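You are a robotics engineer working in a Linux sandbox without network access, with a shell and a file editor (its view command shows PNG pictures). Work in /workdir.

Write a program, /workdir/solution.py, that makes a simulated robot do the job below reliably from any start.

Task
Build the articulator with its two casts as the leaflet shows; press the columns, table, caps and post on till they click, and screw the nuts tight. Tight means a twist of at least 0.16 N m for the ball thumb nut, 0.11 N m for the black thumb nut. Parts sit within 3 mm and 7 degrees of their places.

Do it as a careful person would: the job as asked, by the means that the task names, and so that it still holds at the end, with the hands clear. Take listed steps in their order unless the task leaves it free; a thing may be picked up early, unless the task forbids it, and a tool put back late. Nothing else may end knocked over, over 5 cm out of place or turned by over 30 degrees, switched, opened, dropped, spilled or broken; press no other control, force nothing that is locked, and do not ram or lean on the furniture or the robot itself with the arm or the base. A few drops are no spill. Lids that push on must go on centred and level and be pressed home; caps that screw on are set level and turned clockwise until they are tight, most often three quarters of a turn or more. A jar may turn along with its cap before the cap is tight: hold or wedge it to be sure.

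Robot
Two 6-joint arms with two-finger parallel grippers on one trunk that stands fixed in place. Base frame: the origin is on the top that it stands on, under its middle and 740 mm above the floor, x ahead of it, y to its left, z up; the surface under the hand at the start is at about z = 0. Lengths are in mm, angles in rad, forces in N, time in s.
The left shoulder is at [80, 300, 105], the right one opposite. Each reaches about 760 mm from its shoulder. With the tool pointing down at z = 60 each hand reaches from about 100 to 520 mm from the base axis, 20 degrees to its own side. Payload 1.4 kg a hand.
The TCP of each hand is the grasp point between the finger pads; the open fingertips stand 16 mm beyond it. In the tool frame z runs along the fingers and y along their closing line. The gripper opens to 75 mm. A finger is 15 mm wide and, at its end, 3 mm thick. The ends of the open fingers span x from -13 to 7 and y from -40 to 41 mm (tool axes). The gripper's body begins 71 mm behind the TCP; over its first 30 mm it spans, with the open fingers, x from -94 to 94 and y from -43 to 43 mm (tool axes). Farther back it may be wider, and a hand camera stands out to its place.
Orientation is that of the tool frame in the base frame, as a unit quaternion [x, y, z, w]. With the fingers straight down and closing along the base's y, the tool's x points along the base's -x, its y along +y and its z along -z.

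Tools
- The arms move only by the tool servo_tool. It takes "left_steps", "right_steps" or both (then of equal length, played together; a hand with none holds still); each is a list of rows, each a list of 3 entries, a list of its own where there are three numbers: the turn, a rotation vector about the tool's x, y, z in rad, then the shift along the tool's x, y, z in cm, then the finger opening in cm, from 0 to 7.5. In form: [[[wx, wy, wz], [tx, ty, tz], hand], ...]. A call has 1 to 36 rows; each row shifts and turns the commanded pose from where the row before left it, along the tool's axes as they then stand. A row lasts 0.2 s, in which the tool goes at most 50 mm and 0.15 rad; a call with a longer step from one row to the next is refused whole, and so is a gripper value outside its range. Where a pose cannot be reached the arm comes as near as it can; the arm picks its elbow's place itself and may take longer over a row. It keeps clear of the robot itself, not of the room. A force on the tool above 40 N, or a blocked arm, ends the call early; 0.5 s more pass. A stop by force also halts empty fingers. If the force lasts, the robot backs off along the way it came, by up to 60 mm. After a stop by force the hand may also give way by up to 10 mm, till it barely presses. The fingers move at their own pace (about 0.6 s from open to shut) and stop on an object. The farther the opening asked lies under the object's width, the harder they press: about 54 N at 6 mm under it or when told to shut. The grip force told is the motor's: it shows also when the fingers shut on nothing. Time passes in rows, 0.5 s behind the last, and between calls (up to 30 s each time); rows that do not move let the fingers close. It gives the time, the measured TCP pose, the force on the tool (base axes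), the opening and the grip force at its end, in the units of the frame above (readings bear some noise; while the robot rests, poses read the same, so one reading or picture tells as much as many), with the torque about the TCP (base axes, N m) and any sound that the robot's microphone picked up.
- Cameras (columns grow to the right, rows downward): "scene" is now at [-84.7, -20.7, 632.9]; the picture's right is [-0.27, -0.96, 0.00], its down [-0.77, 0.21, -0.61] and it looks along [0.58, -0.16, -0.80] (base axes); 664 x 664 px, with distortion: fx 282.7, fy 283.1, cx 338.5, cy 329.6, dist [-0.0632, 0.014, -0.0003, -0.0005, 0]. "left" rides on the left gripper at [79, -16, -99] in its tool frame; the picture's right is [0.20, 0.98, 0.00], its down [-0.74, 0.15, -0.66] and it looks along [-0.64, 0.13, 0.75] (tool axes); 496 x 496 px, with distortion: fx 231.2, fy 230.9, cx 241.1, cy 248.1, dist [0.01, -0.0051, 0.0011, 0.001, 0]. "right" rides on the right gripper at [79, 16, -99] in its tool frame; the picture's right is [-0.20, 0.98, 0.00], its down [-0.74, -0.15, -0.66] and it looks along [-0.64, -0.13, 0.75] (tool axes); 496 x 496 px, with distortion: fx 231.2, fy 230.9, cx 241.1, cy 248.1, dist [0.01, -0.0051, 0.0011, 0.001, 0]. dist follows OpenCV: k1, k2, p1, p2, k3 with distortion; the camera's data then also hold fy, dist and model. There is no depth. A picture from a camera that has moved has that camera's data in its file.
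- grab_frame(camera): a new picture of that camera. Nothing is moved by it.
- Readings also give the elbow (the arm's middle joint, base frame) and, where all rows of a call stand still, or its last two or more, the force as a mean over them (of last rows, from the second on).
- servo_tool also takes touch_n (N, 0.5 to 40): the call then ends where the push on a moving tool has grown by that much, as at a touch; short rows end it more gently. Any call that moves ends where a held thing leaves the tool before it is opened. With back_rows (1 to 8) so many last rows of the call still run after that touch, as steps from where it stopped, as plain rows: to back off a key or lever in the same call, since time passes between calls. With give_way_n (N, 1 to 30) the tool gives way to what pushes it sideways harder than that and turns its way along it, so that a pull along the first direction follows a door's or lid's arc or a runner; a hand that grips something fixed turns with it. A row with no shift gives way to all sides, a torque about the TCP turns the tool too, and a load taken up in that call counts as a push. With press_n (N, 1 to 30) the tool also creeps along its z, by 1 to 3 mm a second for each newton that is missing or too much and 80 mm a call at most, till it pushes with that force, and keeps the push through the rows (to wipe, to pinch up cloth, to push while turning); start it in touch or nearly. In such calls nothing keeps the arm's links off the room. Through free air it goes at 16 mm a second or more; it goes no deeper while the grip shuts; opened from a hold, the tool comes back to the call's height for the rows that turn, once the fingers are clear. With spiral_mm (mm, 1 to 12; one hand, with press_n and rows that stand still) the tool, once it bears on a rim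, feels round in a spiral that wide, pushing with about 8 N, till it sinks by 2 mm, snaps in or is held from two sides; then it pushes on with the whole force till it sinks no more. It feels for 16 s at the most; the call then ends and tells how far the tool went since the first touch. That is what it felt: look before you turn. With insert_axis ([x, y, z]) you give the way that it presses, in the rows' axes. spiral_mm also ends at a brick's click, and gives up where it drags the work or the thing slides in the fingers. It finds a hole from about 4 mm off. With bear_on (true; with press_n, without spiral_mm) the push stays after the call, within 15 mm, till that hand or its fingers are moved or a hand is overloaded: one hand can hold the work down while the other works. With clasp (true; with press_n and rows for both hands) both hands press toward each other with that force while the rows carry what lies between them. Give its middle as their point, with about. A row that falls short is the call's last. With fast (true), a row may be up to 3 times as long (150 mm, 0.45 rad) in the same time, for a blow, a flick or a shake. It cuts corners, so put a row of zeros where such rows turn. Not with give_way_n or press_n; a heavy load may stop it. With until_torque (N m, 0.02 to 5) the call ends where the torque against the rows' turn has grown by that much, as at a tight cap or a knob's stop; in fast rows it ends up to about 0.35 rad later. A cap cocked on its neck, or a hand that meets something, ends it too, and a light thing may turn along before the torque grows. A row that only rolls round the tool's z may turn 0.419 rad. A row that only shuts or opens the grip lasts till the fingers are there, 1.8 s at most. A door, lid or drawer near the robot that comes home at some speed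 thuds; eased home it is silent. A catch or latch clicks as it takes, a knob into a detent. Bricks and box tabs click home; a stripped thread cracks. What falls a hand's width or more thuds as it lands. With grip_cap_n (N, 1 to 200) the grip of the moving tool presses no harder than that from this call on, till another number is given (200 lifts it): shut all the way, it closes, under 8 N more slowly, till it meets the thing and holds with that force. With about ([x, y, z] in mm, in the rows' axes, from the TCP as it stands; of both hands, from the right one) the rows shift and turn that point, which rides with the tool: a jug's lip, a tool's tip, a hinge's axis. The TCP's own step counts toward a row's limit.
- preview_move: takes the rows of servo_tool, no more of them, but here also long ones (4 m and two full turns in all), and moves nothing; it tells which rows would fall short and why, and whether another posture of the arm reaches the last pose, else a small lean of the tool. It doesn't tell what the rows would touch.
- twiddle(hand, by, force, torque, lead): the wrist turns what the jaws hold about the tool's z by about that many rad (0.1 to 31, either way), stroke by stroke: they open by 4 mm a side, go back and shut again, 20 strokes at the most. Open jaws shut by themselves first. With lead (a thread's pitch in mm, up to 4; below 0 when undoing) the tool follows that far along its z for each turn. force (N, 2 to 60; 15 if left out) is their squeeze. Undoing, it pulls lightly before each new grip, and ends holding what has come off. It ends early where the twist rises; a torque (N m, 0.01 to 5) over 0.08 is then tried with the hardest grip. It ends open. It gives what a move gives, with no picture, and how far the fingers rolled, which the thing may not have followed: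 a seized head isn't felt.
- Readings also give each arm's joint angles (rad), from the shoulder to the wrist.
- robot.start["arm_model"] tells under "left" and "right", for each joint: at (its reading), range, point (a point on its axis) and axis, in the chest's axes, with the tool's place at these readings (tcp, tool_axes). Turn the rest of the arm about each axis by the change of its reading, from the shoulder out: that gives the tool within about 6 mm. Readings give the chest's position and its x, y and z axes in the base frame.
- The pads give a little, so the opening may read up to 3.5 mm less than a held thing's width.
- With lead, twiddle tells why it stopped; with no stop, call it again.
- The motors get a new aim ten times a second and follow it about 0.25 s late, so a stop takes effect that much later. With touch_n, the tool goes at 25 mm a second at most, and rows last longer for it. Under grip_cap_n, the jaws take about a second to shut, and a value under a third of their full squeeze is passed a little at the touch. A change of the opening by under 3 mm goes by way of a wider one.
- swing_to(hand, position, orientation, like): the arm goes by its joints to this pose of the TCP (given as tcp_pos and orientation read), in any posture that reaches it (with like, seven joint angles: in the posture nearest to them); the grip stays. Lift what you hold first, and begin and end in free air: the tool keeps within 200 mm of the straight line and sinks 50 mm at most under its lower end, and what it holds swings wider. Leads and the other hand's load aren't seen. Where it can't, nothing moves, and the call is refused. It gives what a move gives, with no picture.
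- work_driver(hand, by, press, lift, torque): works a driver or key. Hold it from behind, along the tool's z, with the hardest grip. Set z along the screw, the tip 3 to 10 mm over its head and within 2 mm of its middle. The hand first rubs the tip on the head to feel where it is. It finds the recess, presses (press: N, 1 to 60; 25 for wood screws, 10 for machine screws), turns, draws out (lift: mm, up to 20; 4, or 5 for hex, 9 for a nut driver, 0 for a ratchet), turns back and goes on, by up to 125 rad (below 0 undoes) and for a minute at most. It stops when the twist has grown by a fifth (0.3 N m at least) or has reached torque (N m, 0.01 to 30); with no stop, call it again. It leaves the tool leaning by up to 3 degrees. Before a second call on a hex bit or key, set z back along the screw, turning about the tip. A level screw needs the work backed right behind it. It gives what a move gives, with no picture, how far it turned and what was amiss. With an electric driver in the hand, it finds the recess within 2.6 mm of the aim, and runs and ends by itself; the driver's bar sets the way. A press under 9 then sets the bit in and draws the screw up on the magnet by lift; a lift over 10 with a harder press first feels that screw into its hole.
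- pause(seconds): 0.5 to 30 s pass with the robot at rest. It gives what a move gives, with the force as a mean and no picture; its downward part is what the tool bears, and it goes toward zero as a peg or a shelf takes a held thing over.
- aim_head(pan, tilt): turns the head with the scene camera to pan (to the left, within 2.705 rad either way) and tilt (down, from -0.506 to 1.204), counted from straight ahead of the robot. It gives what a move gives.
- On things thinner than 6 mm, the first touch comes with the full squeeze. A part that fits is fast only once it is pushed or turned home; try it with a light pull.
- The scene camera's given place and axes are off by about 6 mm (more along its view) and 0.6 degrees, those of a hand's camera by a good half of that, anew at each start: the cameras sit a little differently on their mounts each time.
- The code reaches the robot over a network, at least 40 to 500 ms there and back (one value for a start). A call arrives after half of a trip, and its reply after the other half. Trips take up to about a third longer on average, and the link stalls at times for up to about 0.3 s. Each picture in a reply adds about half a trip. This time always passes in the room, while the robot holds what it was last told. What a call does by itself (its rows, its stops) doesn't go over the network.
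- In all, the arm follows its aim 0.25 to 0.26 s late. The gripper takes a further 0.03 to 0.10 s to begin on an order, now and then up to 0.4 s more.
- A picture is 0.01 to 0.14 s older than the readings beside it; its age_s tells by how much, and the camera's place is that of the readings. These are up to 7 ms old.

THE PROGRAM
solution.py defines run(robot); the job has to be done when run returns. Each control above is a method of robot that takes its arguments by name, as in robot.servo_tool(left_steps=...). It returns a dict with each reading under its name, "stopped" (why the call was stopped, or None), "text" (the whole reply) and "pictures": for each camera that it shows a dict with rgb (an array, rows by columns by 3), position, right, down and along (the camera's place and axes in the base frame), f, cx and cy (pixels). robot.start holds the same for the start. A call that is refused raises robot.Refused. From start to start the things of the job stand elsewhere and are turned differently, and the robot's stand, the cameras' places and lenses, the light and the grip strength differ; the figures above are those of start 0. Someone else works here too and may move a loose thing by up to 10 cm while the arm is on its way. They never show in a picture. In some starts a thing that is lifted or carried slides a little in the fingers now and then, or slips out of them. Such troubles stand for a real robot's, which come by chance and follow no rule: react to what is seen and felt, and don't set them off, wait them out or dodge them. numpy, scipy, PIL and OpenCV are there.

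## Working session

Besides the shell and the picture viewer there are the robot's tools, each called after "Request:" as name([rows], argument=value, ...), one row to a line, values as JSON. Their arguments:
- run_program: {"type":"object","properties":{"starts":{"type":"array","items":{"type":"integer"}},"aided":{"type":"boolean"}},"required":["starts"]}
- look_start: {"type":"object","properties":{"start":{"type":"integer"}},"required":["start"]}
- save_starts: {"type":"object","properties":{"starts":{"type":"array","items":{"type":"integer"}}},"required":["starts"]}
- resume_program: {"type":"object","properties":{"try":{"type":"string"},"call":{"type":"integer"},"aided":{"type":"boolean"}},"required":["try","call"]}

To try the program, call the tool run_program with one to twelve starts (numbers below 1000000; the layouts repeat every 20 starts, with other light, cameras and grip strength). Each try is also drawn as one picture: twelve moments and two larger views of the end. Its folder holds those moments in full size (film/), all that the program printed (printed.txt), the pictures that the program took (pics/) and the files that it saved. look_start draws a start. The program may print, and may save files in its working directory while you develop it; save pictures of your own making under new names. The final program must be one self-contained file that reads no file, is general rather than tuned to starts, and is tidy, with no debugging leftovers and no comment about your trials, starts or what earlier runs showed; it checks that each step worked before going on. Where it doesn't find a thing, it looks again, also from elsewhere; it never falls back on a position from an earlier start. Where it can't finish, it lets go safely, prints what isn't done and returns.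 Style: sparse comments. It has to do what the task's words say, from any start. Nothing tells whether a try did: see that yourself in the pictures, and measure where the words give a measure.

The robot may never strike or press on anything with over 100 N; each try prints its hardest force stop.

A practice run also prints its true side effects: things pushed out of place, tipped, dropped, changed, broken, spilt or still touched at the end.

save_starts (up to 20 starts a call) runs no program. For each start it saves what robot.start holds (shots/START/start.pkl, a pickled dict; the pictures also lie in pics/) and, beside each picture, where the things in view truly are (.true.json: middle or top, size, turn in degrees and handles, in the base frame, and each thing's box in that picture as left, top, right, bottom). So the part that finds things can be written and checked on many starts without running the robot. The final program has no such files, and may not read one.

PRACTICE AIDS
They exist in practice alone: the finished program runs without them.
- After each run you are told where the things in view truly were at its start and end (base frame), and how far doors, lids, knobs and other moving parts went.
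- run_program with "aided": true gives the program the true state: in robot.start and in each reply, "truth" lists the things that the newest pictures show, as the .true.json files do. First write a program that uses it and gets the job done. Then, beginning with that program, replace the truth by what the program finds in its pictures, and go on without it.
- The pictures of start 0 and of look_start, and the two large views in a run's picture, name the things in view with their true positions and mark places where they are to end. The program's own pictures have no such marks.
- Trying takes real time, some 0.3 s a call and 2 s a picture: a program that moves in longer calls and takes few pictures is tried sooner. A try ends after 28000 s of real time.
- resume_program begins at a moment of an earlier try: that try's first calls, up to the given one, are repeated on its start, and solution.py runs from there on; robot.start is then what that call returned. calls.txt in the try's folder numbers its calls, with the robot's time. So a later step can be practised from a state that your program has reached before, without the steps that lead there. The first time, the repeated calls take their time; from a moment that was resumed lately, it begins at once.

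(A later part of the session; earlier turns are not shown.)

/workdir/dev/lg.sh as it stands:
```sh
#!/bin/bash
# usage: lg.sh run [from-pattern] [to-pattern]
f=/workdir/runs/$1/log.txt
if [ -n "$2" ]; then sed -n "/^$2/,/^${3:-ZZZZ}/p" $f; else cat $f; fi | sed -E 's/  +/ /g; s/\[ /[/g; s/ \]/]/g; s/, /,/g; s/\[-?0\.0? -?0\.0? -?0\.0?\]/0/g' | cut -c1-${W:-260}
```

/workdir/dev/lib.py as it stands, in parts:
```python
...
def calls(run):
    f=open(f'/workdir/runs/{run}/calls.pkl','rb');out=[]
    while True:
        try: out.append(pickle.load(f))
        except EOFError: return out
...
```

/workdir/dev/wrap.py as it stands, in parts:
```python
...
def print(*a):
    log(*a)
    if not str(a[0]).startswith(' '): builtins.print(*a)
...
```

```bash
cd /workdir; cat dev/sim.py dev/lib.py; ls runs; du -sh runs; df -h /workdir /tmp; free -m
```

```text
"""Offline smoke test: a kinematic robot without pictures (looks are skipped)."""
import sys,os;os.environ['OMP_NUM_THREADS']='1'
os.makedirs('/tmp/sim_start'+sys.argv[1],exist_ok=True);os.chdir('/tmp/sim_start'+sys.argv[1])
exec(compile(open('/workdir/solution.py').read(),'solution.py','exec'))
class Fake:
    class Refused(Exception): pass
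    def __init__(s,st):
        s.start=st;s.r={k:v for k,v in st.items() if k!='pictures'};s.T={h:pose(st[h+'_tcp_pos'],Rotation.from_quat(st[h+'_orientation']).as_matrix()) for h in HANDS};s.t=0
        s.ch={h:Chain(st['arm_model'][h],np.array(st['chest position'])) for h in HANDS};s.q={h:np.array(st[h+'_joint angles'])[Chain.JOINTS] for h in HANDS}
    def servo_tool(s,**k):
        for h in HANDS:
            rows=k.get(h+'_steps',[]);assert len(rows)<=36
            for w,t,g in rows:
                assert norm(w)<=.15 or k.get('fast') or (norm(t)==0 and w[0]==w[1]==0 and abs(w[2])<.419);assert norm(t)<=5
                s.T[h]=s.T[h]@pose(np.array(t)*10,rot(w));s.q[h]=s.ch[h].solve(s.T[h],s.q[h]);s.t+=.2
                assert s.ch[h].room(s.q[h])>-.02,s.q[h]
                s.r[h+'_finger_gap']=g*10 if g else WIDTH[0]
            q=np.insert(s.q[h],2,0);s.r.update({h+'_tcp_pos':s.T[h][:3,3].round(1).tolist(),h+'_orientation':Rotation.from_matrix(s.T[h][:3,:3]).as_quat().tolist(),h+'_joint angles':q.tolist()})
        s.t+=.7;return dict(s.r,time=s.t,stopped=None,text='heard: snap' if 'touch_n' in k else '')
    def twiddle(s,**k): return dict(s.r,time=s.t,stopped=None,text='')
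WIDTH=[0]
_reach=Job.reach
def reach(self,name,hand,grip,*a,**k): WIDTH[0]=grip.width-1;return _reach(self,name,hand,grip,*a,**k)
Job.reach=reach
class V: pass
def nolook(self,camera,unsure=()):
    v=V();v.matches={n:Match(1,100,1,1) for n in SHAPES};return v
Eyes.look=nolook
Eyes.discover=lambda self:prior(self.world)
t0=time.time();F=Fake(pickle.load(open(f'/workdir/shots/{sys.argv[1]}/start.pkl','rb')));run(F);builtins.print('cpu',round(time.time()-t0),'sim',round(F.t))
import os;os.environ['OMP_NUM_THREADS']=os.environ['OPENBLAS_NUM_THREADS']='1'
import sys,glob,pickle,time,os,json
from PIL import Image,ImageDraw
for _f in sorted(glob.glob('/workdir/src/[a-z]_*.py')): exec(compile(open(_f).read(),_f,'exec'))
np.set_printoptions(precision=2,suppress=True,linewidth=170)
def tile(ims,cols,out='/workdir/pics/a.png'):
    w=max(i.width for i in ims);h=max(i.height for i in ims)
    W=Image.new('RGB',(w*cols,h*((len(ims)+cols-1)//cols)))
    for k,i in enumerate(ims): W.paste(i,(k%cols*w,k//cols*h))
    W.save(out)
def overlay(view,S=2,names=None,gamma=.75,text=''):
    w=view.world;im=cv2.resize((255*(view.picture.rgb/255.)**gamma).astype(np.uint8),None,fx=S,fy=S,interpolation=cv2.INTER_CUBIC)
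    for group in ([w.things()]+([[view.hand]] if view.hand else []) if names is None else [names] if names else []):
        for n,(i,_,_) in view.visible(group).items():
            if len(i):
                e=view.edges(w.shape(n),w.relative(n,view.camera)[0],i)
                for p in (e.pixel+.5)*S-.5: cv2.circle(im,(int(round(p[0])),int(round(p[1]))),0,(0,255,255),-1)
    im=Image.fromarray(im);im=im.rotate(180) if view.hand else im
    if text: ImageDraw.Draw(im).text((5,im.height-14),text,fill=(255,255,0))
    return im
TRUE={'base':(310,-85),'red column':(420,155),'blue column':(420,220),'cross bar':(230,55),'left ball nut':(360,155),'right ball nut':(360,220),'incisal table':(300,155),'black nut':(405,-50),
 'left teal cap':(240,160),'right teal cap':(240,220),'red cap':(405,-110),'post':(300,220),'green plate':(225,-200),'lower cast':(230,-297),'upper cast':(230,-394),'wax bite':(327,60),'orange plate':(320,-240),'upper frame':(430,-360),
 'left lock pin':(415,-170),'right lock pin':(415,-210),'incisal pin':(415,-250),'rack':(415,-210)}
def loadlog(run):
    L=pickle.load(open(f'/workdir/runs/{run}/log.pkl','rb'));return L['log'] if isinstance(L,dict) else L
def loadstart(s): return pickle.load(open(f'/workdir/shots/{s}/start.pkl','rb'))
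def trueworld(st,sig=.3):
    w=World(st,SHAPES);w.put('board',None,flat(305,-85,8),spread(.3,.05,.0003,.001))
    for n,(x,y) in TRUE.items():
        w.put(n,None,flat(x,y,8),spread(sig,.05,.04 if 'pin' in n else .001,.003));w.attach(n,'board')
    return w
def calls(run):
    f=open(f'/workdir/runs/{run}/calls.pkl','rb');out=[]
    while True:
        try: out.append(pickle.load(f))
        except EOFError: return out
def make(cls,d):
    o=cls.__new__(cls);vars(o).update(d);return o
def snapworld(run,n):
    w,arms,eyes,rest,k=pickle.load(open(f'/workdir/runs/{run}/snap/{n:04d}.pkl','rb'))
    w['nodes']={n:make(Node,dict(d,shape=SHAPES.get(n))) for n,d in w['nodes'].items()};st=pickle.load(open(f'/workdir/runs/{run}/calls.pkl','rb'));w['chains']={h:Chain(st['arm_model'][h],np.array(st['chest position'])) for h in HANDS} if 'arm_model' in st else {n:make(Chain,d) for n,d in w['chains'].items()};w['located']={}
    return make(World,w)
def scatter(x,y,c=None,title='',W=310,H=260):
    im=Image.new('RGB',(W,H),'white');d=ImageDraw.Draw(im);x=np.asarray(x);y=np.asarray(y)
    x0,x1,y0,y1=min(x.min(),0),max(x.max(),0),min(y.min(),0),max(y.max(),0)
    X=lambda v:12+(v-x0)/(x1-x0+1e-9)*(W-24);Y=lambda v:H-22-(v-y0)/(y1-y0+1e-9)*(H-44)
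    d.line([X(0),0,X(0),H],fill='grey');d.line([0,Y(0),W,Y(0)],fill='grey');d.rectangle([0,0,W-1,H-1],outline='black')
    for k in range(len(x)):
        v=0 if c is None else float(np.clip(c[k],-1,1));d.ellipse([X(x[k])-2.5,Y(y[k])-2.5,X(x[k])+2.5,Y(y[k])+2.5],fill=(int(255*max(v,0)),int(160*(1-abs(v))),int(255*max(-v,0))))
    d.text((4,2),f'{title} y {y0:.2f}..{y1:.2f}',fill='black');d.text((4,H-12),f'x {x0:.2f}..{x1:.2f}',fill='black');return im
002_start1
003_start2
004_start2
005_start2
006_start2
007_start2
007_start7
008_start0
009_start0
009_start3
010_start0
010_start3
011_start3
012_start0
012_start1
012_start2
012_start5
012_start6
012_start8
013_start0
013_start1
013_start2
013_start5
013_start6
013_start8
745M	runs
Filesystem      Size  Used Avail Use% Mounted on
/dev/vda        252G  2.3G   79G   3% /
/dev/vda        252G  2.3G   79G   3% /
               total        used        free      shared  buff/cache   available
Mem:            3984         336        3596          13         271        3648
Swap:              0           0           0
```

View /workdir/pics/leaflet.png

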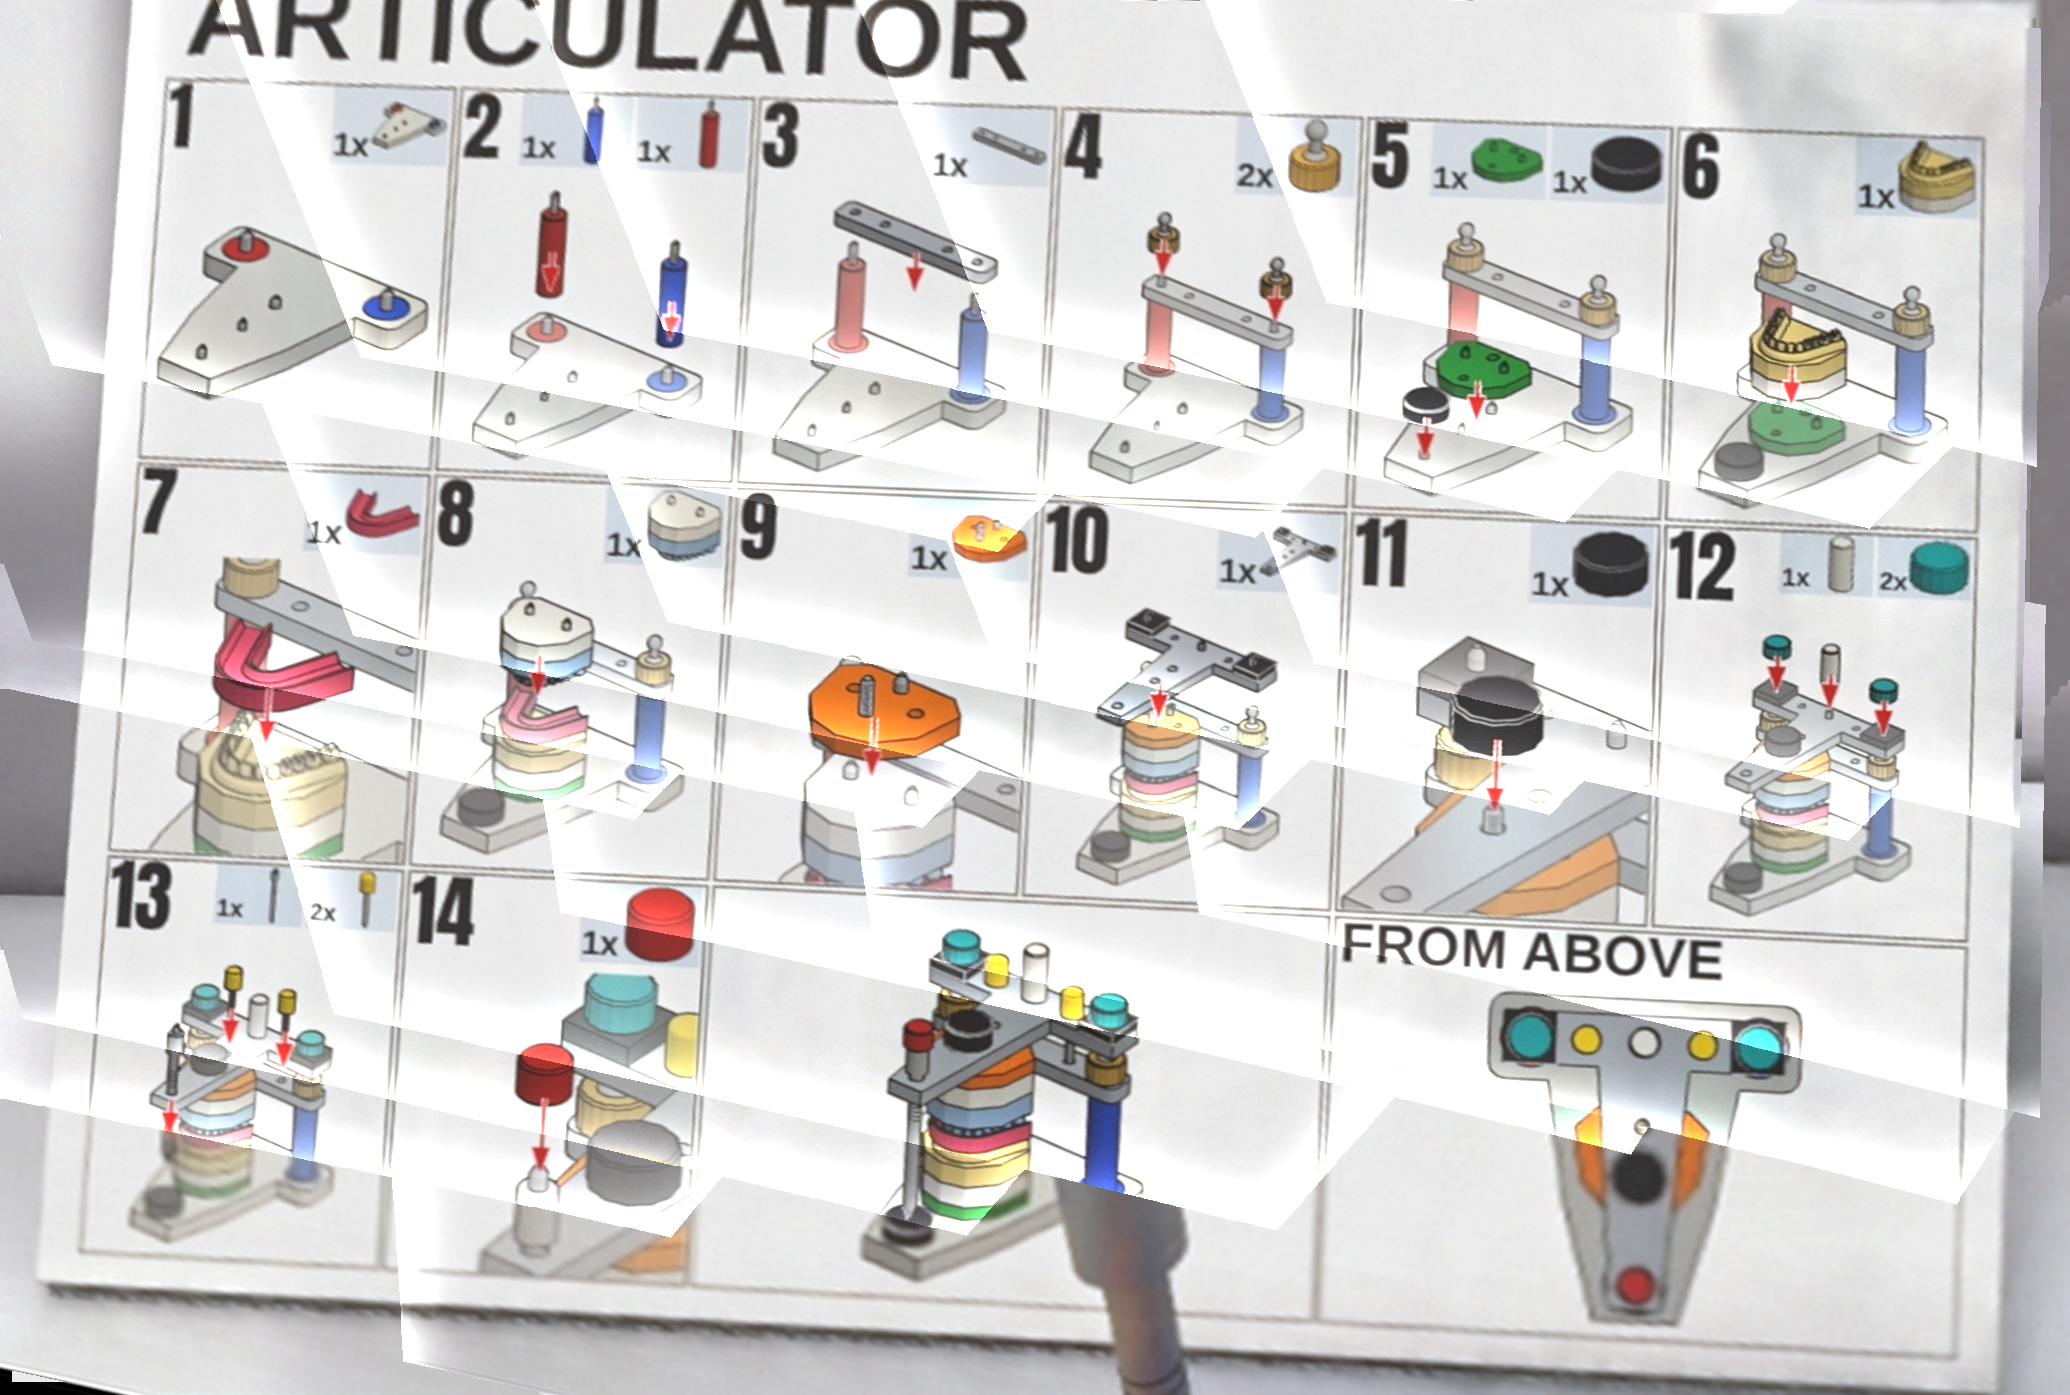

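```bash
cd /workdir; W=230 dev/lg.sh 013_start1 | sed -n '/^left ball nut/,$p' | head -90
```

```text
left ball nut
SNAP 74
 plan 2.0s left c0.32 grip0 pitch 16 yaws -30 -60
75 t157 r=18rows [198.9 -252.9 -113.] [0.39 -0.26 1.9] g30 -> [313.6,-392.2,219.7] F [4.0,-1.0,2.7] M [-0.02,0.08,0.03] gap 29.9 0.1
76 t159 l=8rows [-12.6 -252.9 152.8] [0.28 0.06 0.86] g37 -> [362.2,149.2,72.8] F [-0.8,0.2,1.2] M [-0.05,0.02,0.07] gap 37.9 0.0
77 LOOK left 0.6s all 0.89 {'left ball nut': [0.87,238.71,0.78,0.85]}
78 t162 l=4rows [14.7 -1.1 34.8] [-0. -0. 0.01] g37 -> [358.9,152.6,35.2] F [-0.1,0.2,2.8] M [-0.01,0.09,0.04] gap 37.9 0.0
79 LOOK left 0.5s all 0.91 {}
80 t163 l=2rows [0.1 -0.2 4.9] 0 g37 -> [359.8,151.7,30.8] F [-0.7,-0.1,1.5] M [0.02,0.07,0.03] gap 37.9 0.0
81 t164 l=1rows 0 0 g0 -> [359.5,151.5,30.2] F [-2.1,2.5,-0.4] M [-0.06,-0.04,0.0] gap 22.6 50.1
82 t165 l=2rows [-4.3 0.3 -13.7] 0 g0 -> [359.0,152.0,43.1] F [2.0,-0.4,-3.3] M [-0.08,0.02,0.0] gap 22.6 50.2
83 t168 l=8rows [-131.6 -170.9 -83.6] [0.17 -0.03 0.49] g0 -> [309.4,-32.7,157.7] F [4.8,-8.3,2.5] M [0.05,0.0,0.03] gap 22.6 50.2
84 LOOK left 0.9s all 0.86 {'post': [0.0,10.64,0.99,0.14],'left ball nut': [0.91,202.33,0.66,0.65]}
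85 t170 l=3rows [0.6 -2.7 13.2] [-0. 0.01 0.] g0 -> [309.5,-38.2,145.9] F [1.9,-1.7,1.9] M [0.08,0.04,0.02] gap 22.6 50.6
86 LOOK left 0.6s all 0.88 {'left ball nut': [0.92,202.1,0.63,0.64]}
 off [1.1 -0.96 1.76] [-0.67 -0.38 -0.] in hand [1.38 -0.02 19.77] 165.2
87 t173 l=7rows [5.6 -1.4 13.9] [0. 0.01 -0.] g0 touch_n=14 -> [307.7,-38.2,134.4] F [4.9,-4.1,10.7] M [0.07,0.34,-0.01] gap 22.6 50.2
 lowered [-0.4 -0.58 5.46 -0. -0.01 0.]
88 LOOK left 0.7s all 0.88 {'left ball nut': [0.87,202.34,0.7,0.64]}
 seen [0.02 -0.24 6.37 -0.01 -0.01 0.]
89 t174 l=1rows [-0.9 -0.3 -3.5] 0 g0 -> [307.9,-38.6,134.9] F [-3.5,7.0,-3.0] M [-0.22,-0.03,-0.04] gap 22.6 50.1
90 t176 l=1rows 0 0 g31 -> [307.9,-39.3,135.0] F [1.8,0.0,1.0] M [0.03,0.0,-0.07] gap 31.8 0.0
91 t177 l=5rows [-12.3 1.9 -36.7] [-0.01 0. 0.] g31 -> [306.9,-40.8,173.4] F [-4.5,7.2,-4.8] M [-0.05,-0.01,-0.04] gap 31.8 0.0
92 LOOK left 0.7s all 0.88 {'blue column': [0.62,95.63,0.87,0.55],'left ball nut': [0.81,241.42,0.68,0.86]}
 ends [0.23 -0.21 84.33] [-0.36 -0.78 -30.04]
left ball nut
SNAP 92
 range right 16 [165,-60]
93 t182 l=14rows [187.9 426.1 -99.5] [-0.44 -0.06 -1.37] g31 -> [309.2,392.2,215.8] F [2.6,0.9,2.9] M [0.06,0.04,-0.01] gap 31.8 0.0
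94 t186 r=19rows [-277.5 239. 75.7] [-0.43 0.09 -2.41] g37 -> [306.7,-20.6,171.2] F [-2.5,-4.7,-3.7] M [0.03,-0.01,-0.05] gap 37.3 0.1
95 LOOK right 0.4s all 0.88 {'red column': [0.39,14.2,1.0,0.11],'left ball nut': [0.8,227.67,0.8,0.86]}
96 t188 r=4rows [0.8 2.3 37.6] [-0.06 0.01 -0.01] g37 -> [306.1,-19.8,133.4] F [1.1,0.6,1.9] M [-0.06,-0.02,-0.04] gap 37.3 0.0
97 LOOK right 0.4s all 0.89 {'red column': [0.57,38.4,1.0,0.22]}
98 t190 r=2rows [0.4 0.2 4.9] [0. -0.01 0.] g37 -> [306.3,-20.5,126.3] F [2.9,5.0,2.7] M [-0.05,-0.03,-0.05] gap 37.3 0.0
99 t192 r=1rows 0 0 g0 grip_cap_n=25 -> [306.5,-20.2,126.0] F [3.9,5.3,1.1] M [-0.08,0.0,0.01] gap 23.1 22.7
100 t196 r=21rows [1.4 -1.6 -2.4] [0.01 -0. 2.62] g0 until_torque=0.25 -> [307.1,-22.5,129.4] F [6.5,5.5,2.2] M [-0.05,0.02,0.04] gap 23.0 21.7 heard: pop
101 t198 r=1rows 0 0 g33 -> [307.8,-23.0,129.3] F [2.8,3.6,1.4] M [-0.05,0.01,0.04] gap 32.8 0.0
102 t202 r=21rows [-1.6 1.9 0.1] [-0.01 0. -2.62] g33 -> [307.3,-19.8,128.8] F [-1.2,-1.4,-3.0] M [-0.01,-0.01,-0.03] gap 32.8 0.1
103 LOOK right 0.8s all 0.88 {'red column': [0.46,43.54,1.0,0.24],'left ball nut': [0.78,279.42,0.82,0.84]}
 nut [0.42 -0.4 84.4] base [4.67 -0.24] 0.13
104 t204 r=1rows [-0.8 1. -0.7] [-0. 0.01 -0.] g33 -> [305.8,-19.2,129.3] F [3.3,3.9,0.7] M [0.01,-0.05,-0.01] gap 32.8 0.0
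105 t205 r=1rows 0 0 g0 grip_cap_n=25 -> [305.5,-19.0,129.7] F [-2.8,-3.8,-0.1] M [0.0,-0.01,0.02] gap 22.5 23.7
106 t211 r=21rows [2.7 -1.7 0.1] [0.01 -0. 2.62] g0 until_torque=0.25 -> [307.6,-22.3,130.0] F [4.8,4.8,3.6] M [-0.07,-0.11,0.1] gap 22.5 24.2 heard: snap
107 t212 r=1rows 0 0 g33 -> [306.8,-22.0,129.4] F [-0.9,-1.5,-2.5] M [0.01,-0.04,0.02] gap 33.0 0.0
108 t216 r=21rows [-1.5 1.9 0.1] [-0.01 0. -2.62] g33 -> [306.6,-20.1,129.8] F [3.4,4.1,0.5] M [0.0,0.01,-0.03] gap 33.0 0.1
109 LOOK right 0.6s all 0.89 {'red column': [0.48,40.74,1.0,0.23],'left ball nut': [0.77,274.99,0.84,0.83]}
 nut [0.43 -0.44 83.57] base [4.42 0.] 0.16
110 t218 r=1rows [-1.2 0.4 1.4] [0. -0. -0.01] g33 -> [305.3,-19.9,128.1] F [4.3,7.3,2.6] M [-0.04,-0.01,-0.05] gap 33.0 0.0
111 t219 r=1rows 0 0 g0 grip_cap_n=25 -> [305.6,-19.5,127.7] F [1.8,-2.3,-0.2] M [0.08,0.03,0.02] gap 23.3 22.5
112 t226 r=21rows [1.9 -2.4 -0.3] [0.01 -0. 2.62] g0 until_torque=0.25 -> [306.8,-21.5,129.1] F [2.4,2.7,2.6] M [0.04,-0.1,0.09] gap 23.3 22.4
113 t227 r=1rows 0 0 g33 -> [306.3,-21.6,128.4] F [3.6,4.0,1.8] M [-0.09,-0.01,0.01] gap 33.1 0.0
114 t231 r=21rows [-1.5 1.9 0.1] [-0.01 0. -2.62] g33 -> [305.1,-18.9,127.8] F [-2.9,-3.4,-3.2] M [0.04,-0.07,-0.01] gap 33.1 0.1
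115 LOOK right 0.6s all 0.88 {'left ball nut': [0.74,281.54,0.82,0.84]}
 nut [0.4 -0.47 83.21] base [4.35 0.26] 0.18
116 t233 r=1rows [0.4 -0.2 -0.2] 0 g33 -> [305.2,-18.8,128.0] F [0.5,0.1,-0.6] M [0.01,-0.01,-0.02] gap 33.1 0.1
117 t234 r=1rows 0 0 g0 grip_cap_n=25 -> [305.5,-19.0,128.8] F [3.1,3.9,2.6] M [-0.06,0.06,0.0] gap 23.1 22.1
118 t239 r=21rows [2.6 -1.8 -0.1] [0.01 -0. 2.62] g0 until_torque=0.25 -> [307.5,-22.3,130.0] F [4.6,4.2,6.8] M [-0.13,0.0,0.09] gap 23.0 21.8
119 t240 r=1rows 0 0 g33 -> [306.9,-22.5,129.1] F [1.6,1.5,1.8] M [-0.01,0.03,0.07] gap 33.1 0.1
120 t245 r=21rows [-1.5 2. 0.1] [-0.01 0. -2.62] g33 -> [305.8,-20.8,128.4] F [1.1,-1.0,-1.2] M [0.01,0.0,-0.02] gap 33.1 0.0
121 LOOK right 0.7s all 0.90 {'left ball nut': [0.8,278.35,0.78,0.85]}
 nut [0.41 -0.52 82.71] base [4.4 0.16] 0.18
122 t246 r=1rows [-1.7 -0.6 0.9] [0.01 -0. -0.] g33 -> [305.8,-19.4,127.5] F [5.0,5.0,2.8] M [-0.05,0.02,-0.02] gap 33.1 0.0
123 t248 r=1rows 0 0 g0 grip_cap_n=25 -> [306.3,-19.4,128.8] F [-3.9,-6.1,0.0] M [0.21,-0.19,0.02] gap 23.0 23.9
124 t252 r=21rows [1.9 -1.6 -0.1] [0. 0. 2.62] g0 until_torque=0.25 -> [306.8,-21.7,130.0] F [3.1,3.4,6.3] M [-0.14,-0.1,0.09] gap 23.0 24.5
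125 t253 r=1rows 0 0 g33 -> [307.0,-21.3,128.3] F [0.4,1.4,1.5] M [-0.03,0.04,0.06] gap 33.1 0.1
126 t258 r=21rows [-1.5 2. 0.1] [-0.01 0. -2.62] g33 -> [305.7,-18.8,127.7] F [3.3,5.0,2.7] M [0.01,0.0,-0.02] gap 33.1 0.1
127 LOOK right 0.5s all 0.90 {'left ball nut': [0.8,278.73,0.79,0.83]}
 nut [0.4 -0.56 82.51] base [4.42 0.21] 0.22
128 t260 r=1rows [0.1 0.4 -0.] [0.01 -0. -0.] g33 -> [305.7,-19.2,127.2] F [5.4,7.4,2.3] M [-0.07,0.0,-0.03] gap 33.1 0.0
129 t261 r=1rows 0 0 g0 grip_cap_n=25 -> [306.1,-19.7,127.4] F [2.2,1.4,0.9] M [-0.19,0.06,-0.03] gap 23.3 23.5
130 t266 r=21rows [2. -1.6 -0.2] [0.01 -0. 2.62] g0 until_torque=0.25 -> [307.2,-21.7,128.5] F [1.3,0.8,2.9] M [0.06,-0.02,0.09] gap 23.2 23.6
131 t267 r=1rows 0 0 g33 -> [306.8,-21.2,128.4] F [0.7,0.8,2.3] M [-0.05,0.02,0.04] gap 33.0 0.0
132 t272 r=21rows [-1.5 2. 0.1] [-0.01 0. -2.62] g33 -> [305.0,-19.9,127.3] F [4.4,4.1,1.9] M [-0.04,0.05,-0.04] gap 33.0 0.0
133 LOOK right 0.7s all 0.89 {'red column': [0.61,40.58,1.0,0.22],'left ball nut': [0.86,280.06,0.77,0.85]}
 nut [0.39 -0.59 81.94] base [4.46 0.3] 0.25
134 t274 r=1rows [-0.7 -0.9 0.2] 0 g33 -> [305.4,-19.4,128.4] F [-0.9,-2.8,-1.7] M [-0.02,-0.02,-0.03] gap 33.0 0.1
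135 t275 r=1rows 0 0 g0 grip_cap_n=25 -> [305.7,-19.2,127.7] F [-0.2,0.2,0.0] M [0.03,-0.01,0.0] gap 23.2 24.9
136 t280 r=21rows [2. -1.9 1.5] [0. -0. 2.62] g0 until_torque=0.25 -> [306.7,-21.1,128.7] F [4.7,4.4,7.7] M [-0.05,0.11,0.09] gap 23.2 24.0
137 t281 r=1rows 0 0 g33 -> [306.9,-21.1,128.2] F [0.1,0.4,1.3] M [0.02,0.04,0.01] gap 33.3 0.1
138 t285 r=21rows [-1.5 2. 0.1] [-0.01 0. -2.62] g33 -> [306.4,-19.1,125.4] F [4.5,4.8,1.9] M [0.0,0.0,-0.04] gap 33.3 0.0
139 LOOK right 0.6s all 0.89 {'left ball nut': [0.84,279.2,0.79,0.83]}
 nut [0.37 -0.64 81.56] base [4.4 0.41] 0.22
140 t287 r=1rows [-0.7 0.8 -1.2] [0.01 -0. -0.] g33 -> [306.1,-18.8,126.6] F [4.4,6.4,2.9] M [-0.06,0.01,-0.05] gap 33.3 0.2
141 t289 r=1rows 0 0 g0 grip_cap_n=25 -> [305.4,-18.8,126.5] F [-2.7,-6.0,0.2] M [0.05,-0.05,-0.02] gap 22.8 24.2
142 t297 r=21rows [2. -1.1 0.] [0.01 -0. 2.62] g0 until_torque=0.25 -> [306.2,-21.3,127.6] F [-3.9,-5.6,-0.5] M [0.01,-0.05,0.05] gap 22.8 24.8
143 t298 r=1rows 0 0 g33 -> [306.7,-21.6,127.6] F [-3.5,-1.5,0.0] M [-0.01,-0.06,0.06] gap 32.8 0.2
144 t302 r=21rows [-1.5 2. 0.1] [-0.01 0. -2.62] g33 -> [304.2,-19.6,125.7] F [-2.4,-3.4,-3.7] M [0.03,0.01,-0.07] gap 32.8 0.0
145 LOOK right 0.5s all 0.90 {'left ball nut': [0.85,278.26,0.79,0.84]}
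 nut [0.33 -0.64 81.04] base [4.47 0.46] 0.26
146 t304 r=1rows [0.2 -1.3 -0.1] 0 g33 -> [304.9,-18.4,126.6] F [4.1,5.3,2.7] M [0.04,0.05,-0.08] gap 32.8 0.0
```

```bash
cd /workdir; cat runs/01[23]*/log.txt | grep -o 'heard.*\|stopped.*\|out of reach.*' | sed -E 's/[0-9.-]+/N/g' | sort | uniq -c | sort -rn | head -20; for r in 013_start0 013_start2 013_start8; do W=200 dev/lg.sh $r | grep -A7 'touch_n' | grep -v LOOK | head -24; echo; done; W=250 dev/lg.sh 013_start6 | grep -B1 -A2 'left the tool'
```

```text
      9 heard: snap
      8 stopped: the arm has no room for the strokes
      5 stopped in row N (right hand): the force on the tool changed by as much as was asked; the commanded pose now lies on the row's line, as far along as the tool got
      2 heard: snap stopped in row N (left hand): the force on the tool changed by as much as was asked; the commanded pose now lies on the row's line, as far along as the tool got
      2 heard: pop
      1 stopped in row N (right hand): the held thing left the tool; the commanded pose is now the measured one
      1 heard: snap stopped in row N (right hand): the force on the tool changed by as much as was asked; the commanded pose now lies on the row's line, as far along as the tool got
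36 t87 l=10rows [0.9 1.3 22.8] [0.01 -0. 0.] g0 touch_n=14 -> [300.9,-50.1,84.0] F [-5.7,6.3,-2.8] M [-0.25,-0.19,0.03] gap 17.7 53.8 heard: snap stopped in row 10 (left hand): the force on the tool c
 lowered [-0.67 -0.88 0.39 -0.01 -0. 0.]
 seen [0.08 -0.58 0.47 -0.01 -0. 0.]
38 t89 l=1rows [-0.3 0.4 0.2] [-0.01 0. 0.] g0 -> [300.9,-50.3,83.9] F [-5.6,7.2,-2.3] M [-0.46,-0.19,0.02] gap 17.7 54.1
39 t90 l=1rows 0 0 g27 -> [302.0,-50.2,83.9] F [-3.4,5.4,-3.5] M [-0.05,0.0,-0.01] gap 26.6 0.1
40 t92 l=7rows [-4.9 -5.5 -54.9] [0.05 -0.03 0.] g27 -> [304.8,-50.8,137.2] F [-2.8,2.5,-3.2] M [-0.05,-0.05,0.02] gap 26.6 0.1
--
55 t121 l=10rows [12.5 -2.7 19.8] [0. -0.01 0.] g0 touch_n=14 -> [294.2,-158.8,97.4] F [3.5,-6.3,4.4] M [0.3,0.25,0.0] gap 17.6 54.2 heard: snap
 lowered [-0.13 -0.19 0.27 -0. -0. 0.]
 seen [0.04 -0.01 0.52 0. -0. 0.]
57 t123 l=2rows [-2.2 0.4 -3.6] 0 g0 -> [294.8,-158.7,98.2] F [-3.2,7.1,-6.9] M [-0.15,0.03,-0.01] gap 17.6 54.1
58 t124 l=1rows 0 0 g27 -> [296.4,-160.4,101.8] F [-3.8,5.7,-1.8] M [-0.02,0.05,-0.01] gap 26.7 0.1
59 t126 l=8rows [-32.5 3.4 -48.3] [-0. -0.01 -0.] g27 -> [297.6,-161.5,160.0] F [-4.7,8.2,-4.9] M [-0.07,-0.04,0.01] gap 26.7 0.0
--
73 t154 r=12rows [2. -0.4 28.6] [0.01 -0. -0.] g0 touch_n=14 -> [311.0,-83.6,111.8] F [4.4,3.4,9.5] M [-0.16,0.16,0.02] gap 21.1 54.0
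 lowered [0.23 0.7 -0.34 0.01 -0.01 0.]
 seen [0.14 0.65 0.1 0.01 -0.01 0.]
75 t156 r=1rows [-0.3 -0.1 -3.4] 0 g0 -> [310.7,-82.9,112.1] F [-4.8,-4.8,-0.7] M [0.17,-0.06,0.09] gap 21.1 53.8
76 t157 r=1rows 0 0 g30 -> [310.5,-83.1,111.9] F [0.3,0.7,0.8] M [-0.01,0.01,-0.03] gap 30.2 0.1
77 t158 r=3rows [-3.6 0.5 -16.2] [0.01 -0.01 -0.01] g30 -> [310.2,-81.8,126.8] F [-0.5,-0.8,-2.9] M [0.04,-0.06,-0.03] gap 30.2 0.0
--
91 t182 l=7rows [3.1 -0.5 13.] 0 g0 touch_n=14 -> [301.6,-50.9,134.4] F [5.0,-7.3,11.0] M [0.3,0.28,-0.02] gap 22.5 54.4
 lowered [-0.27 -0.23 5.8 -0. -0. 0.]
 seen [-0.05 -0.15 6.4 -0.01 -0.01 0.]

32 t74 l=10rows [2.4 -1. 21.7] [0. -0.02 -0.] g0 touch_n=14 -> [312.8,-23.5,85.0] F [3.7,-4.8,5.9] M [0.25,0.1,-0.04] gap 18.2 59.6 heard: snap
 lowered [0.22 -0.71 -1.21 0. -0. 0.]
 seen [0.63 -0.29 -1.3 0.01 0. -0.]
34 t76 l=1rows [-0.4 -0.2 -3.4] 0 g0 -> [312.6,-23.9,85.5] F [-3.6,4.8,-5.8] M [0.16,0.06,-0.05] gap 18.2 59.9
35 t77 l=1rows 0 0 g27 -> [313.2,-24.1,86.6] F [1.6,-2.2,1.3] M [-0.03,0.03,-0.02] gap 26.4 0.1
36 t79 l=7rows [-9. -0.4 -54.1] [-0. -0. -0.01] g27 -> [313.1,-26.0,141.5] F [-6.1,9.1,-4.3] M [-0.04,-0.05,-0.05] gap 26.4 0.1
--
51 t106 l=11rows [11.3 0. 22.8] 0 g0 touch_n=14 -> [312.3,-129.4,83.1] F [3.3,-5.9,8.8] M [0.27,0.16,-0.02] gap 17.7 60.2 heard: snap
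 lowered [-0.2 -0.41 -0.07 -0.01 -0. 0.]
 seen [0.1 0.08 0.54 -0.01 -0. 0.]
53 t108 l=1rows [-1.6 -0.1 -3.5] 0 g0 -> [312.2,-129.5,84.0] F [-3.4,5.1,-3.0] M [0.09,0.07,0.02] gap 17.7 60.2
54 t109 l=1rows 0 0 g27 -> [313.0,-131.6,85.8] F [-3.5,5.8,-1.5] M [-0.01,-0.03,0.01] gap 26.7 0.0
55 t111 l=8rows [-26.1 0.5 -50.3] [-0. -0.02 0.01] g27 -> [314.7,-132.3,141.4] F [-4.3,7.1,-3.6] M [-0.06,-0.04,0.01] gap 26.7 0.0
--
69 t137 r=12rows [1.2 -0.8 29.1] [-0.01 0. -0.01] g0 touch_n=14 -> [307.6,-76.4,111.6] F [-0.6,0.9,9.5] M [0.1,-0.01,-0.02] gap 21.4 59.6
 lowered [0.03 0.22 -0.12 -0. -0. 0.]
 seen [0.61 -0.61 0.38 -0. -0.01 0.]
71 t138 r=1rows [-0.7 0.3 -3.6] 0 g0 -> [307.5,-75.9,112.4] F [-4.6,-5.0,-1.2] M [0.09,-0.07,-0.03] gap 21.4 59.8
72 t140 r=1rows 0 0 g30 -> [307.3,-75.8,112.5] F [-3.4,-4.0,-0.8] M [-0.05,-0.01,-0.03] gap 30.1 0.0
73 t141 r=3rows [-1. 0.4 -17.3] [-0. 0.01 -0.] g30 -> [309.4,-76.0,128.6] F [-2.4,-1.0,-1.4] M [0.0,-0.04,-0.07] gap 30.1 0.1
--
87 t162 l=7rows [3.6 0.6 14.4] [0. -0. -0.01] g0 touch_n=14 -> [313.6,-23.2,130.4] F [2.2,-4.6,11.5] M [0.15,0.06,-0.02] gap 23.0 59.8
 lowered [-0.14 -0.31 5.6 -0.01 -0.01 0.]
 seen [0.16 -0.04 6.52 -0.01 -0.01 0.]

31 t76 r=9rows [-0.2 1.9 18.7] 0 g0 touch_n=14 -> [258.0,-82.4,43.9] F [-1.7,-1.8,1.5] M [-0.03,0.03,0.01] gap 62.5 54.3 stopped in row 9 (right hand): the force on the tool changed by as much as was 
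 lowered [-0.15 0.33 0. -0. -0. -0.]
 seen [-0.39 0.37 0.38 -0. 0. -0.]
33 t78 r=1rows [-0.2 -0.3 -0.3] 0 g0 -> [257.9,-82.2,43.8] F [-2.6,-4.2,0.5] M [0.0,-0.03,-0.01] gap 62.5 54.0
34 t79 r=1rows 0 0 g72 -> [258.0,-82.5,44.1] F [0.3,-1.0,0.8] M [-0.03,0.01,0.03] gap 71.3 0.2
35 t81 r=3rows [-0.2 -0.2 -21.9] 0 g72 -> [259.3,-82.1,63.4] F [0.7,-0.4,-3.2] M [0.06,-0.04,-0.02] gap 71.3 0.1
--
59 t122 l=9rows [-0.3 -0.2 20.3] [0.01 -0.01 0.] g0 touch_n=14 -> [188.4,-85.3,44.4] F [2.0,-2.9,7.5] M [0.13,-0.1,-0.03] gap 31.1 54.3
 lowered [-0.59 -1.21 -0.5 -0. 0. -0.]
 seen [0.34 -0.38 -0.08 -0. -0. 0.]
61 t125 l=5rows [0.1 -0.4 8.3] 0 g0 -> [188.0,-84.8,42.9] F [2.8,-4.4,20.0] M [0.41,-0.24,-0.08] gap 31.1 54.0
 pressed [-0.12 -0.61 -1.67 -0.01 -0. -0.]
62 t126 l=3rows [0.1 -0.5 -12.] 0 g0 -> [188.5,-85.7,44.9] F [-2.0,7.9,-1.1] M [-0.05,-0.01,0.0] gap 31.1 53.6
63 t128 l=1rows 0 0 g40 -> [189.2,-86.6,45.4] F [-0.6,-1.2,0.8] M [0.0,0.01,-0.03] gap 39.9 0.2 heard: snap
--
78 t154 r=9rows [0.6 0.9 21.4] 0 g0 touch_n=14 -> [192.1,-82.8,45.0] F [-1.0,-1.4,2.5] M [0.09,0.06,-0.01] gap 31.2 53.5 heard: snap stopped in row 9 (right hand): the force on the tool changed by as 
 lowered [-0.05 0.05 0.42 -0. -0. 0.]
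 seen [-0.24 -0.04 0.75 -0. -0.01 0.]
80 t156 r=1rows [0.1 -0.2 -0.5] [-0.01 0. -0.] g0 -> [192.1,-82.8,45.0] F [-0.9,-2.0,1.7] M [0.13,0.08,0.0] gap 31.2 54.2
81 t157 r=1rows 0 0 g40 -> [192.1,-83.0,45.2] F [-0.9,-0.5,-0.3] M [0.0,0.02,-0.01] gap 39.9 0.1
82 t159 r=3rows [-0. -0.2 -17.5] 0 g40 -> [192.2,-82.5,61.1] F [1.2,0.0,-2.4] M [0.03,-0.04,-0.04] gap 39.9 0.1
--
95 t180 r=9rows [-1.1 3.2 19.6] [-0. 0.01 -0.] g0 touch_n=14 -> [257.3,-82.9,63.2] F [4.7,2.7,8.0] M [0.02,-0.2,-0.02] gap 62.9 54.7
 lowered [-1.15 0.17 -0.46 -0. 0. 0.]

72 t133 r=2rows [-0.5 0.1 -14.8] 0 g0 -> [239.6,-293.9,47.8] F [-0.9,0.5,-3.7] M [-0.05,-0.03,-0.02] gap 63.1 53.0
73 t136 r=9rows [-4.8 219.6 -30.3] [-0.03 0.04 -0.] g0 -> [250.5,-80.5,91.4] F [2.5,2.1,1.5] M [0.0,0.01,-0.02] gap 0.1 40.8 stopped in row 9 (right hand): the held thing left the tool; the commanded pose is now the measured one
the lower cast slipped out of the right hand
74 t137 r=1rows 0 0 g12 -> [250.3,-80.4,91.3] F [0.6,0.8,1.4] M [-0.01,0.0,0.0] gap 11.7 0.0
```

```bash
cd /workdir; cat > /tmp/q.py <<'E'
import sys;sys.path.insert(0,'dev');from lib import *
c=calls('013_start1')
for k in (100,77):
    r=c[k][2];print(list(r));print(r['text'][-400:])
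E
python3 /tmp/q.py; grep -h 'ends' runs/013_start[68]/log.txt; grep -h 'seen' runs/013_start[68]/log.txt; cat runs/013_start8/printed.txt | tail -30; ls runs/013_start8
```

```text
['stopped', 'text', 'time', 'left_tcp_pos', 'left_orientation', 'left_force', 'left_moment', 'left_finger_gap', 'left_gripper_force', 'left_joint angles', 'left_elbow', 'right_tcp_pos', 'right_orientation', 'right_force', 'right_moment', 'right_finger_gap', 'right_gripper_force', 'right_joint angles', 'right_elbow', "right joints allow a turn about the tool's z of", 'chest position', 'chest axes', 'head pan, tilt', 'heard', 'pictures']
.5, 2.2]
right_moment: [-0.05, 0.02, 0.04]
right_finger_gap: 23.0
right_gripper_force: 21.7
right_joint angles: [0.721, 0.4, 0.0, 1.328, 1.372, 1.545, 1.218]
right_elbow: [153.2, -220.9, 346.9]
right joints allow a turn about the tool's z of: [0.698, -3.491]
chest position: [0.1, -0.0, 104.8]
chest axes: [[1.0, 0.0, 0.0], [0.0, 1.0, 0.0], [0.0, 0.0, 1.0]]
head pan, tilt: [-0.237, 0.817]
heard: pop
['stopped', 'text', 'taken', 'pictures']
taken
  ends [-60.12  -0.17  18.91] [0.26 0.44 0.16]
  ends [-117.85    0.13   18.68] [  -0.54    0.03 -104.69]
  ends [-60.62   0.33  18.92] [-0.12  0.67  0.07]
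  ends [-117.73   -0.4    18.12] [ -0.31   0.74 -45.31]
  ends [-118.3    -0.11   18.89] [  0.04  -0.06 -45.18]
  ends [-0.02 -0.37  8.67] [-0.25 -0.49  0.06]
  ends [-0.68  0.95 36.08] [-0.06  0.12 -0.1 ]
  ends [-0.65  0.37 42.67] [-0.33 -0.03 -0.15]
  ends [ 0.3   0.64 39.31] [-0.05  0.31 -0.17]
  seen [ 0.13 -0.28  0.36 -0.    0.01  0.  ]
  seen [ 0.24 -0.14  0.23 -0.   -0.    0.  ]
  seen [-0.39  0.37  0.38 -0.    0.   -0.  ]
  seen [ 0.34 -0.38 -0.08 -0.   -0.    0.  ]
  seen [-0.24 -0.04  0.75 -0.   -0.01  0.  ]
  seen [ 0.04 -0.38 -0.15 -0.   -0.   -0.  ]
  seen [ 0.54  0.89 -0.07 -0.   -0.01  0.  ]
  seen [-0.36 -0.   -0.34 -0.   -0.01 -0.  ]
  seen [-0.46 -0.29  0.04  0.01 -0.   -0.  ]
green plate
incisal table
incisal table
lower cast
wax bite
upper cast
orange plate
calls.pkl
calls.txt
film
film.png
log.txt
ov
pics
printed.txt
snap
solution.py
```

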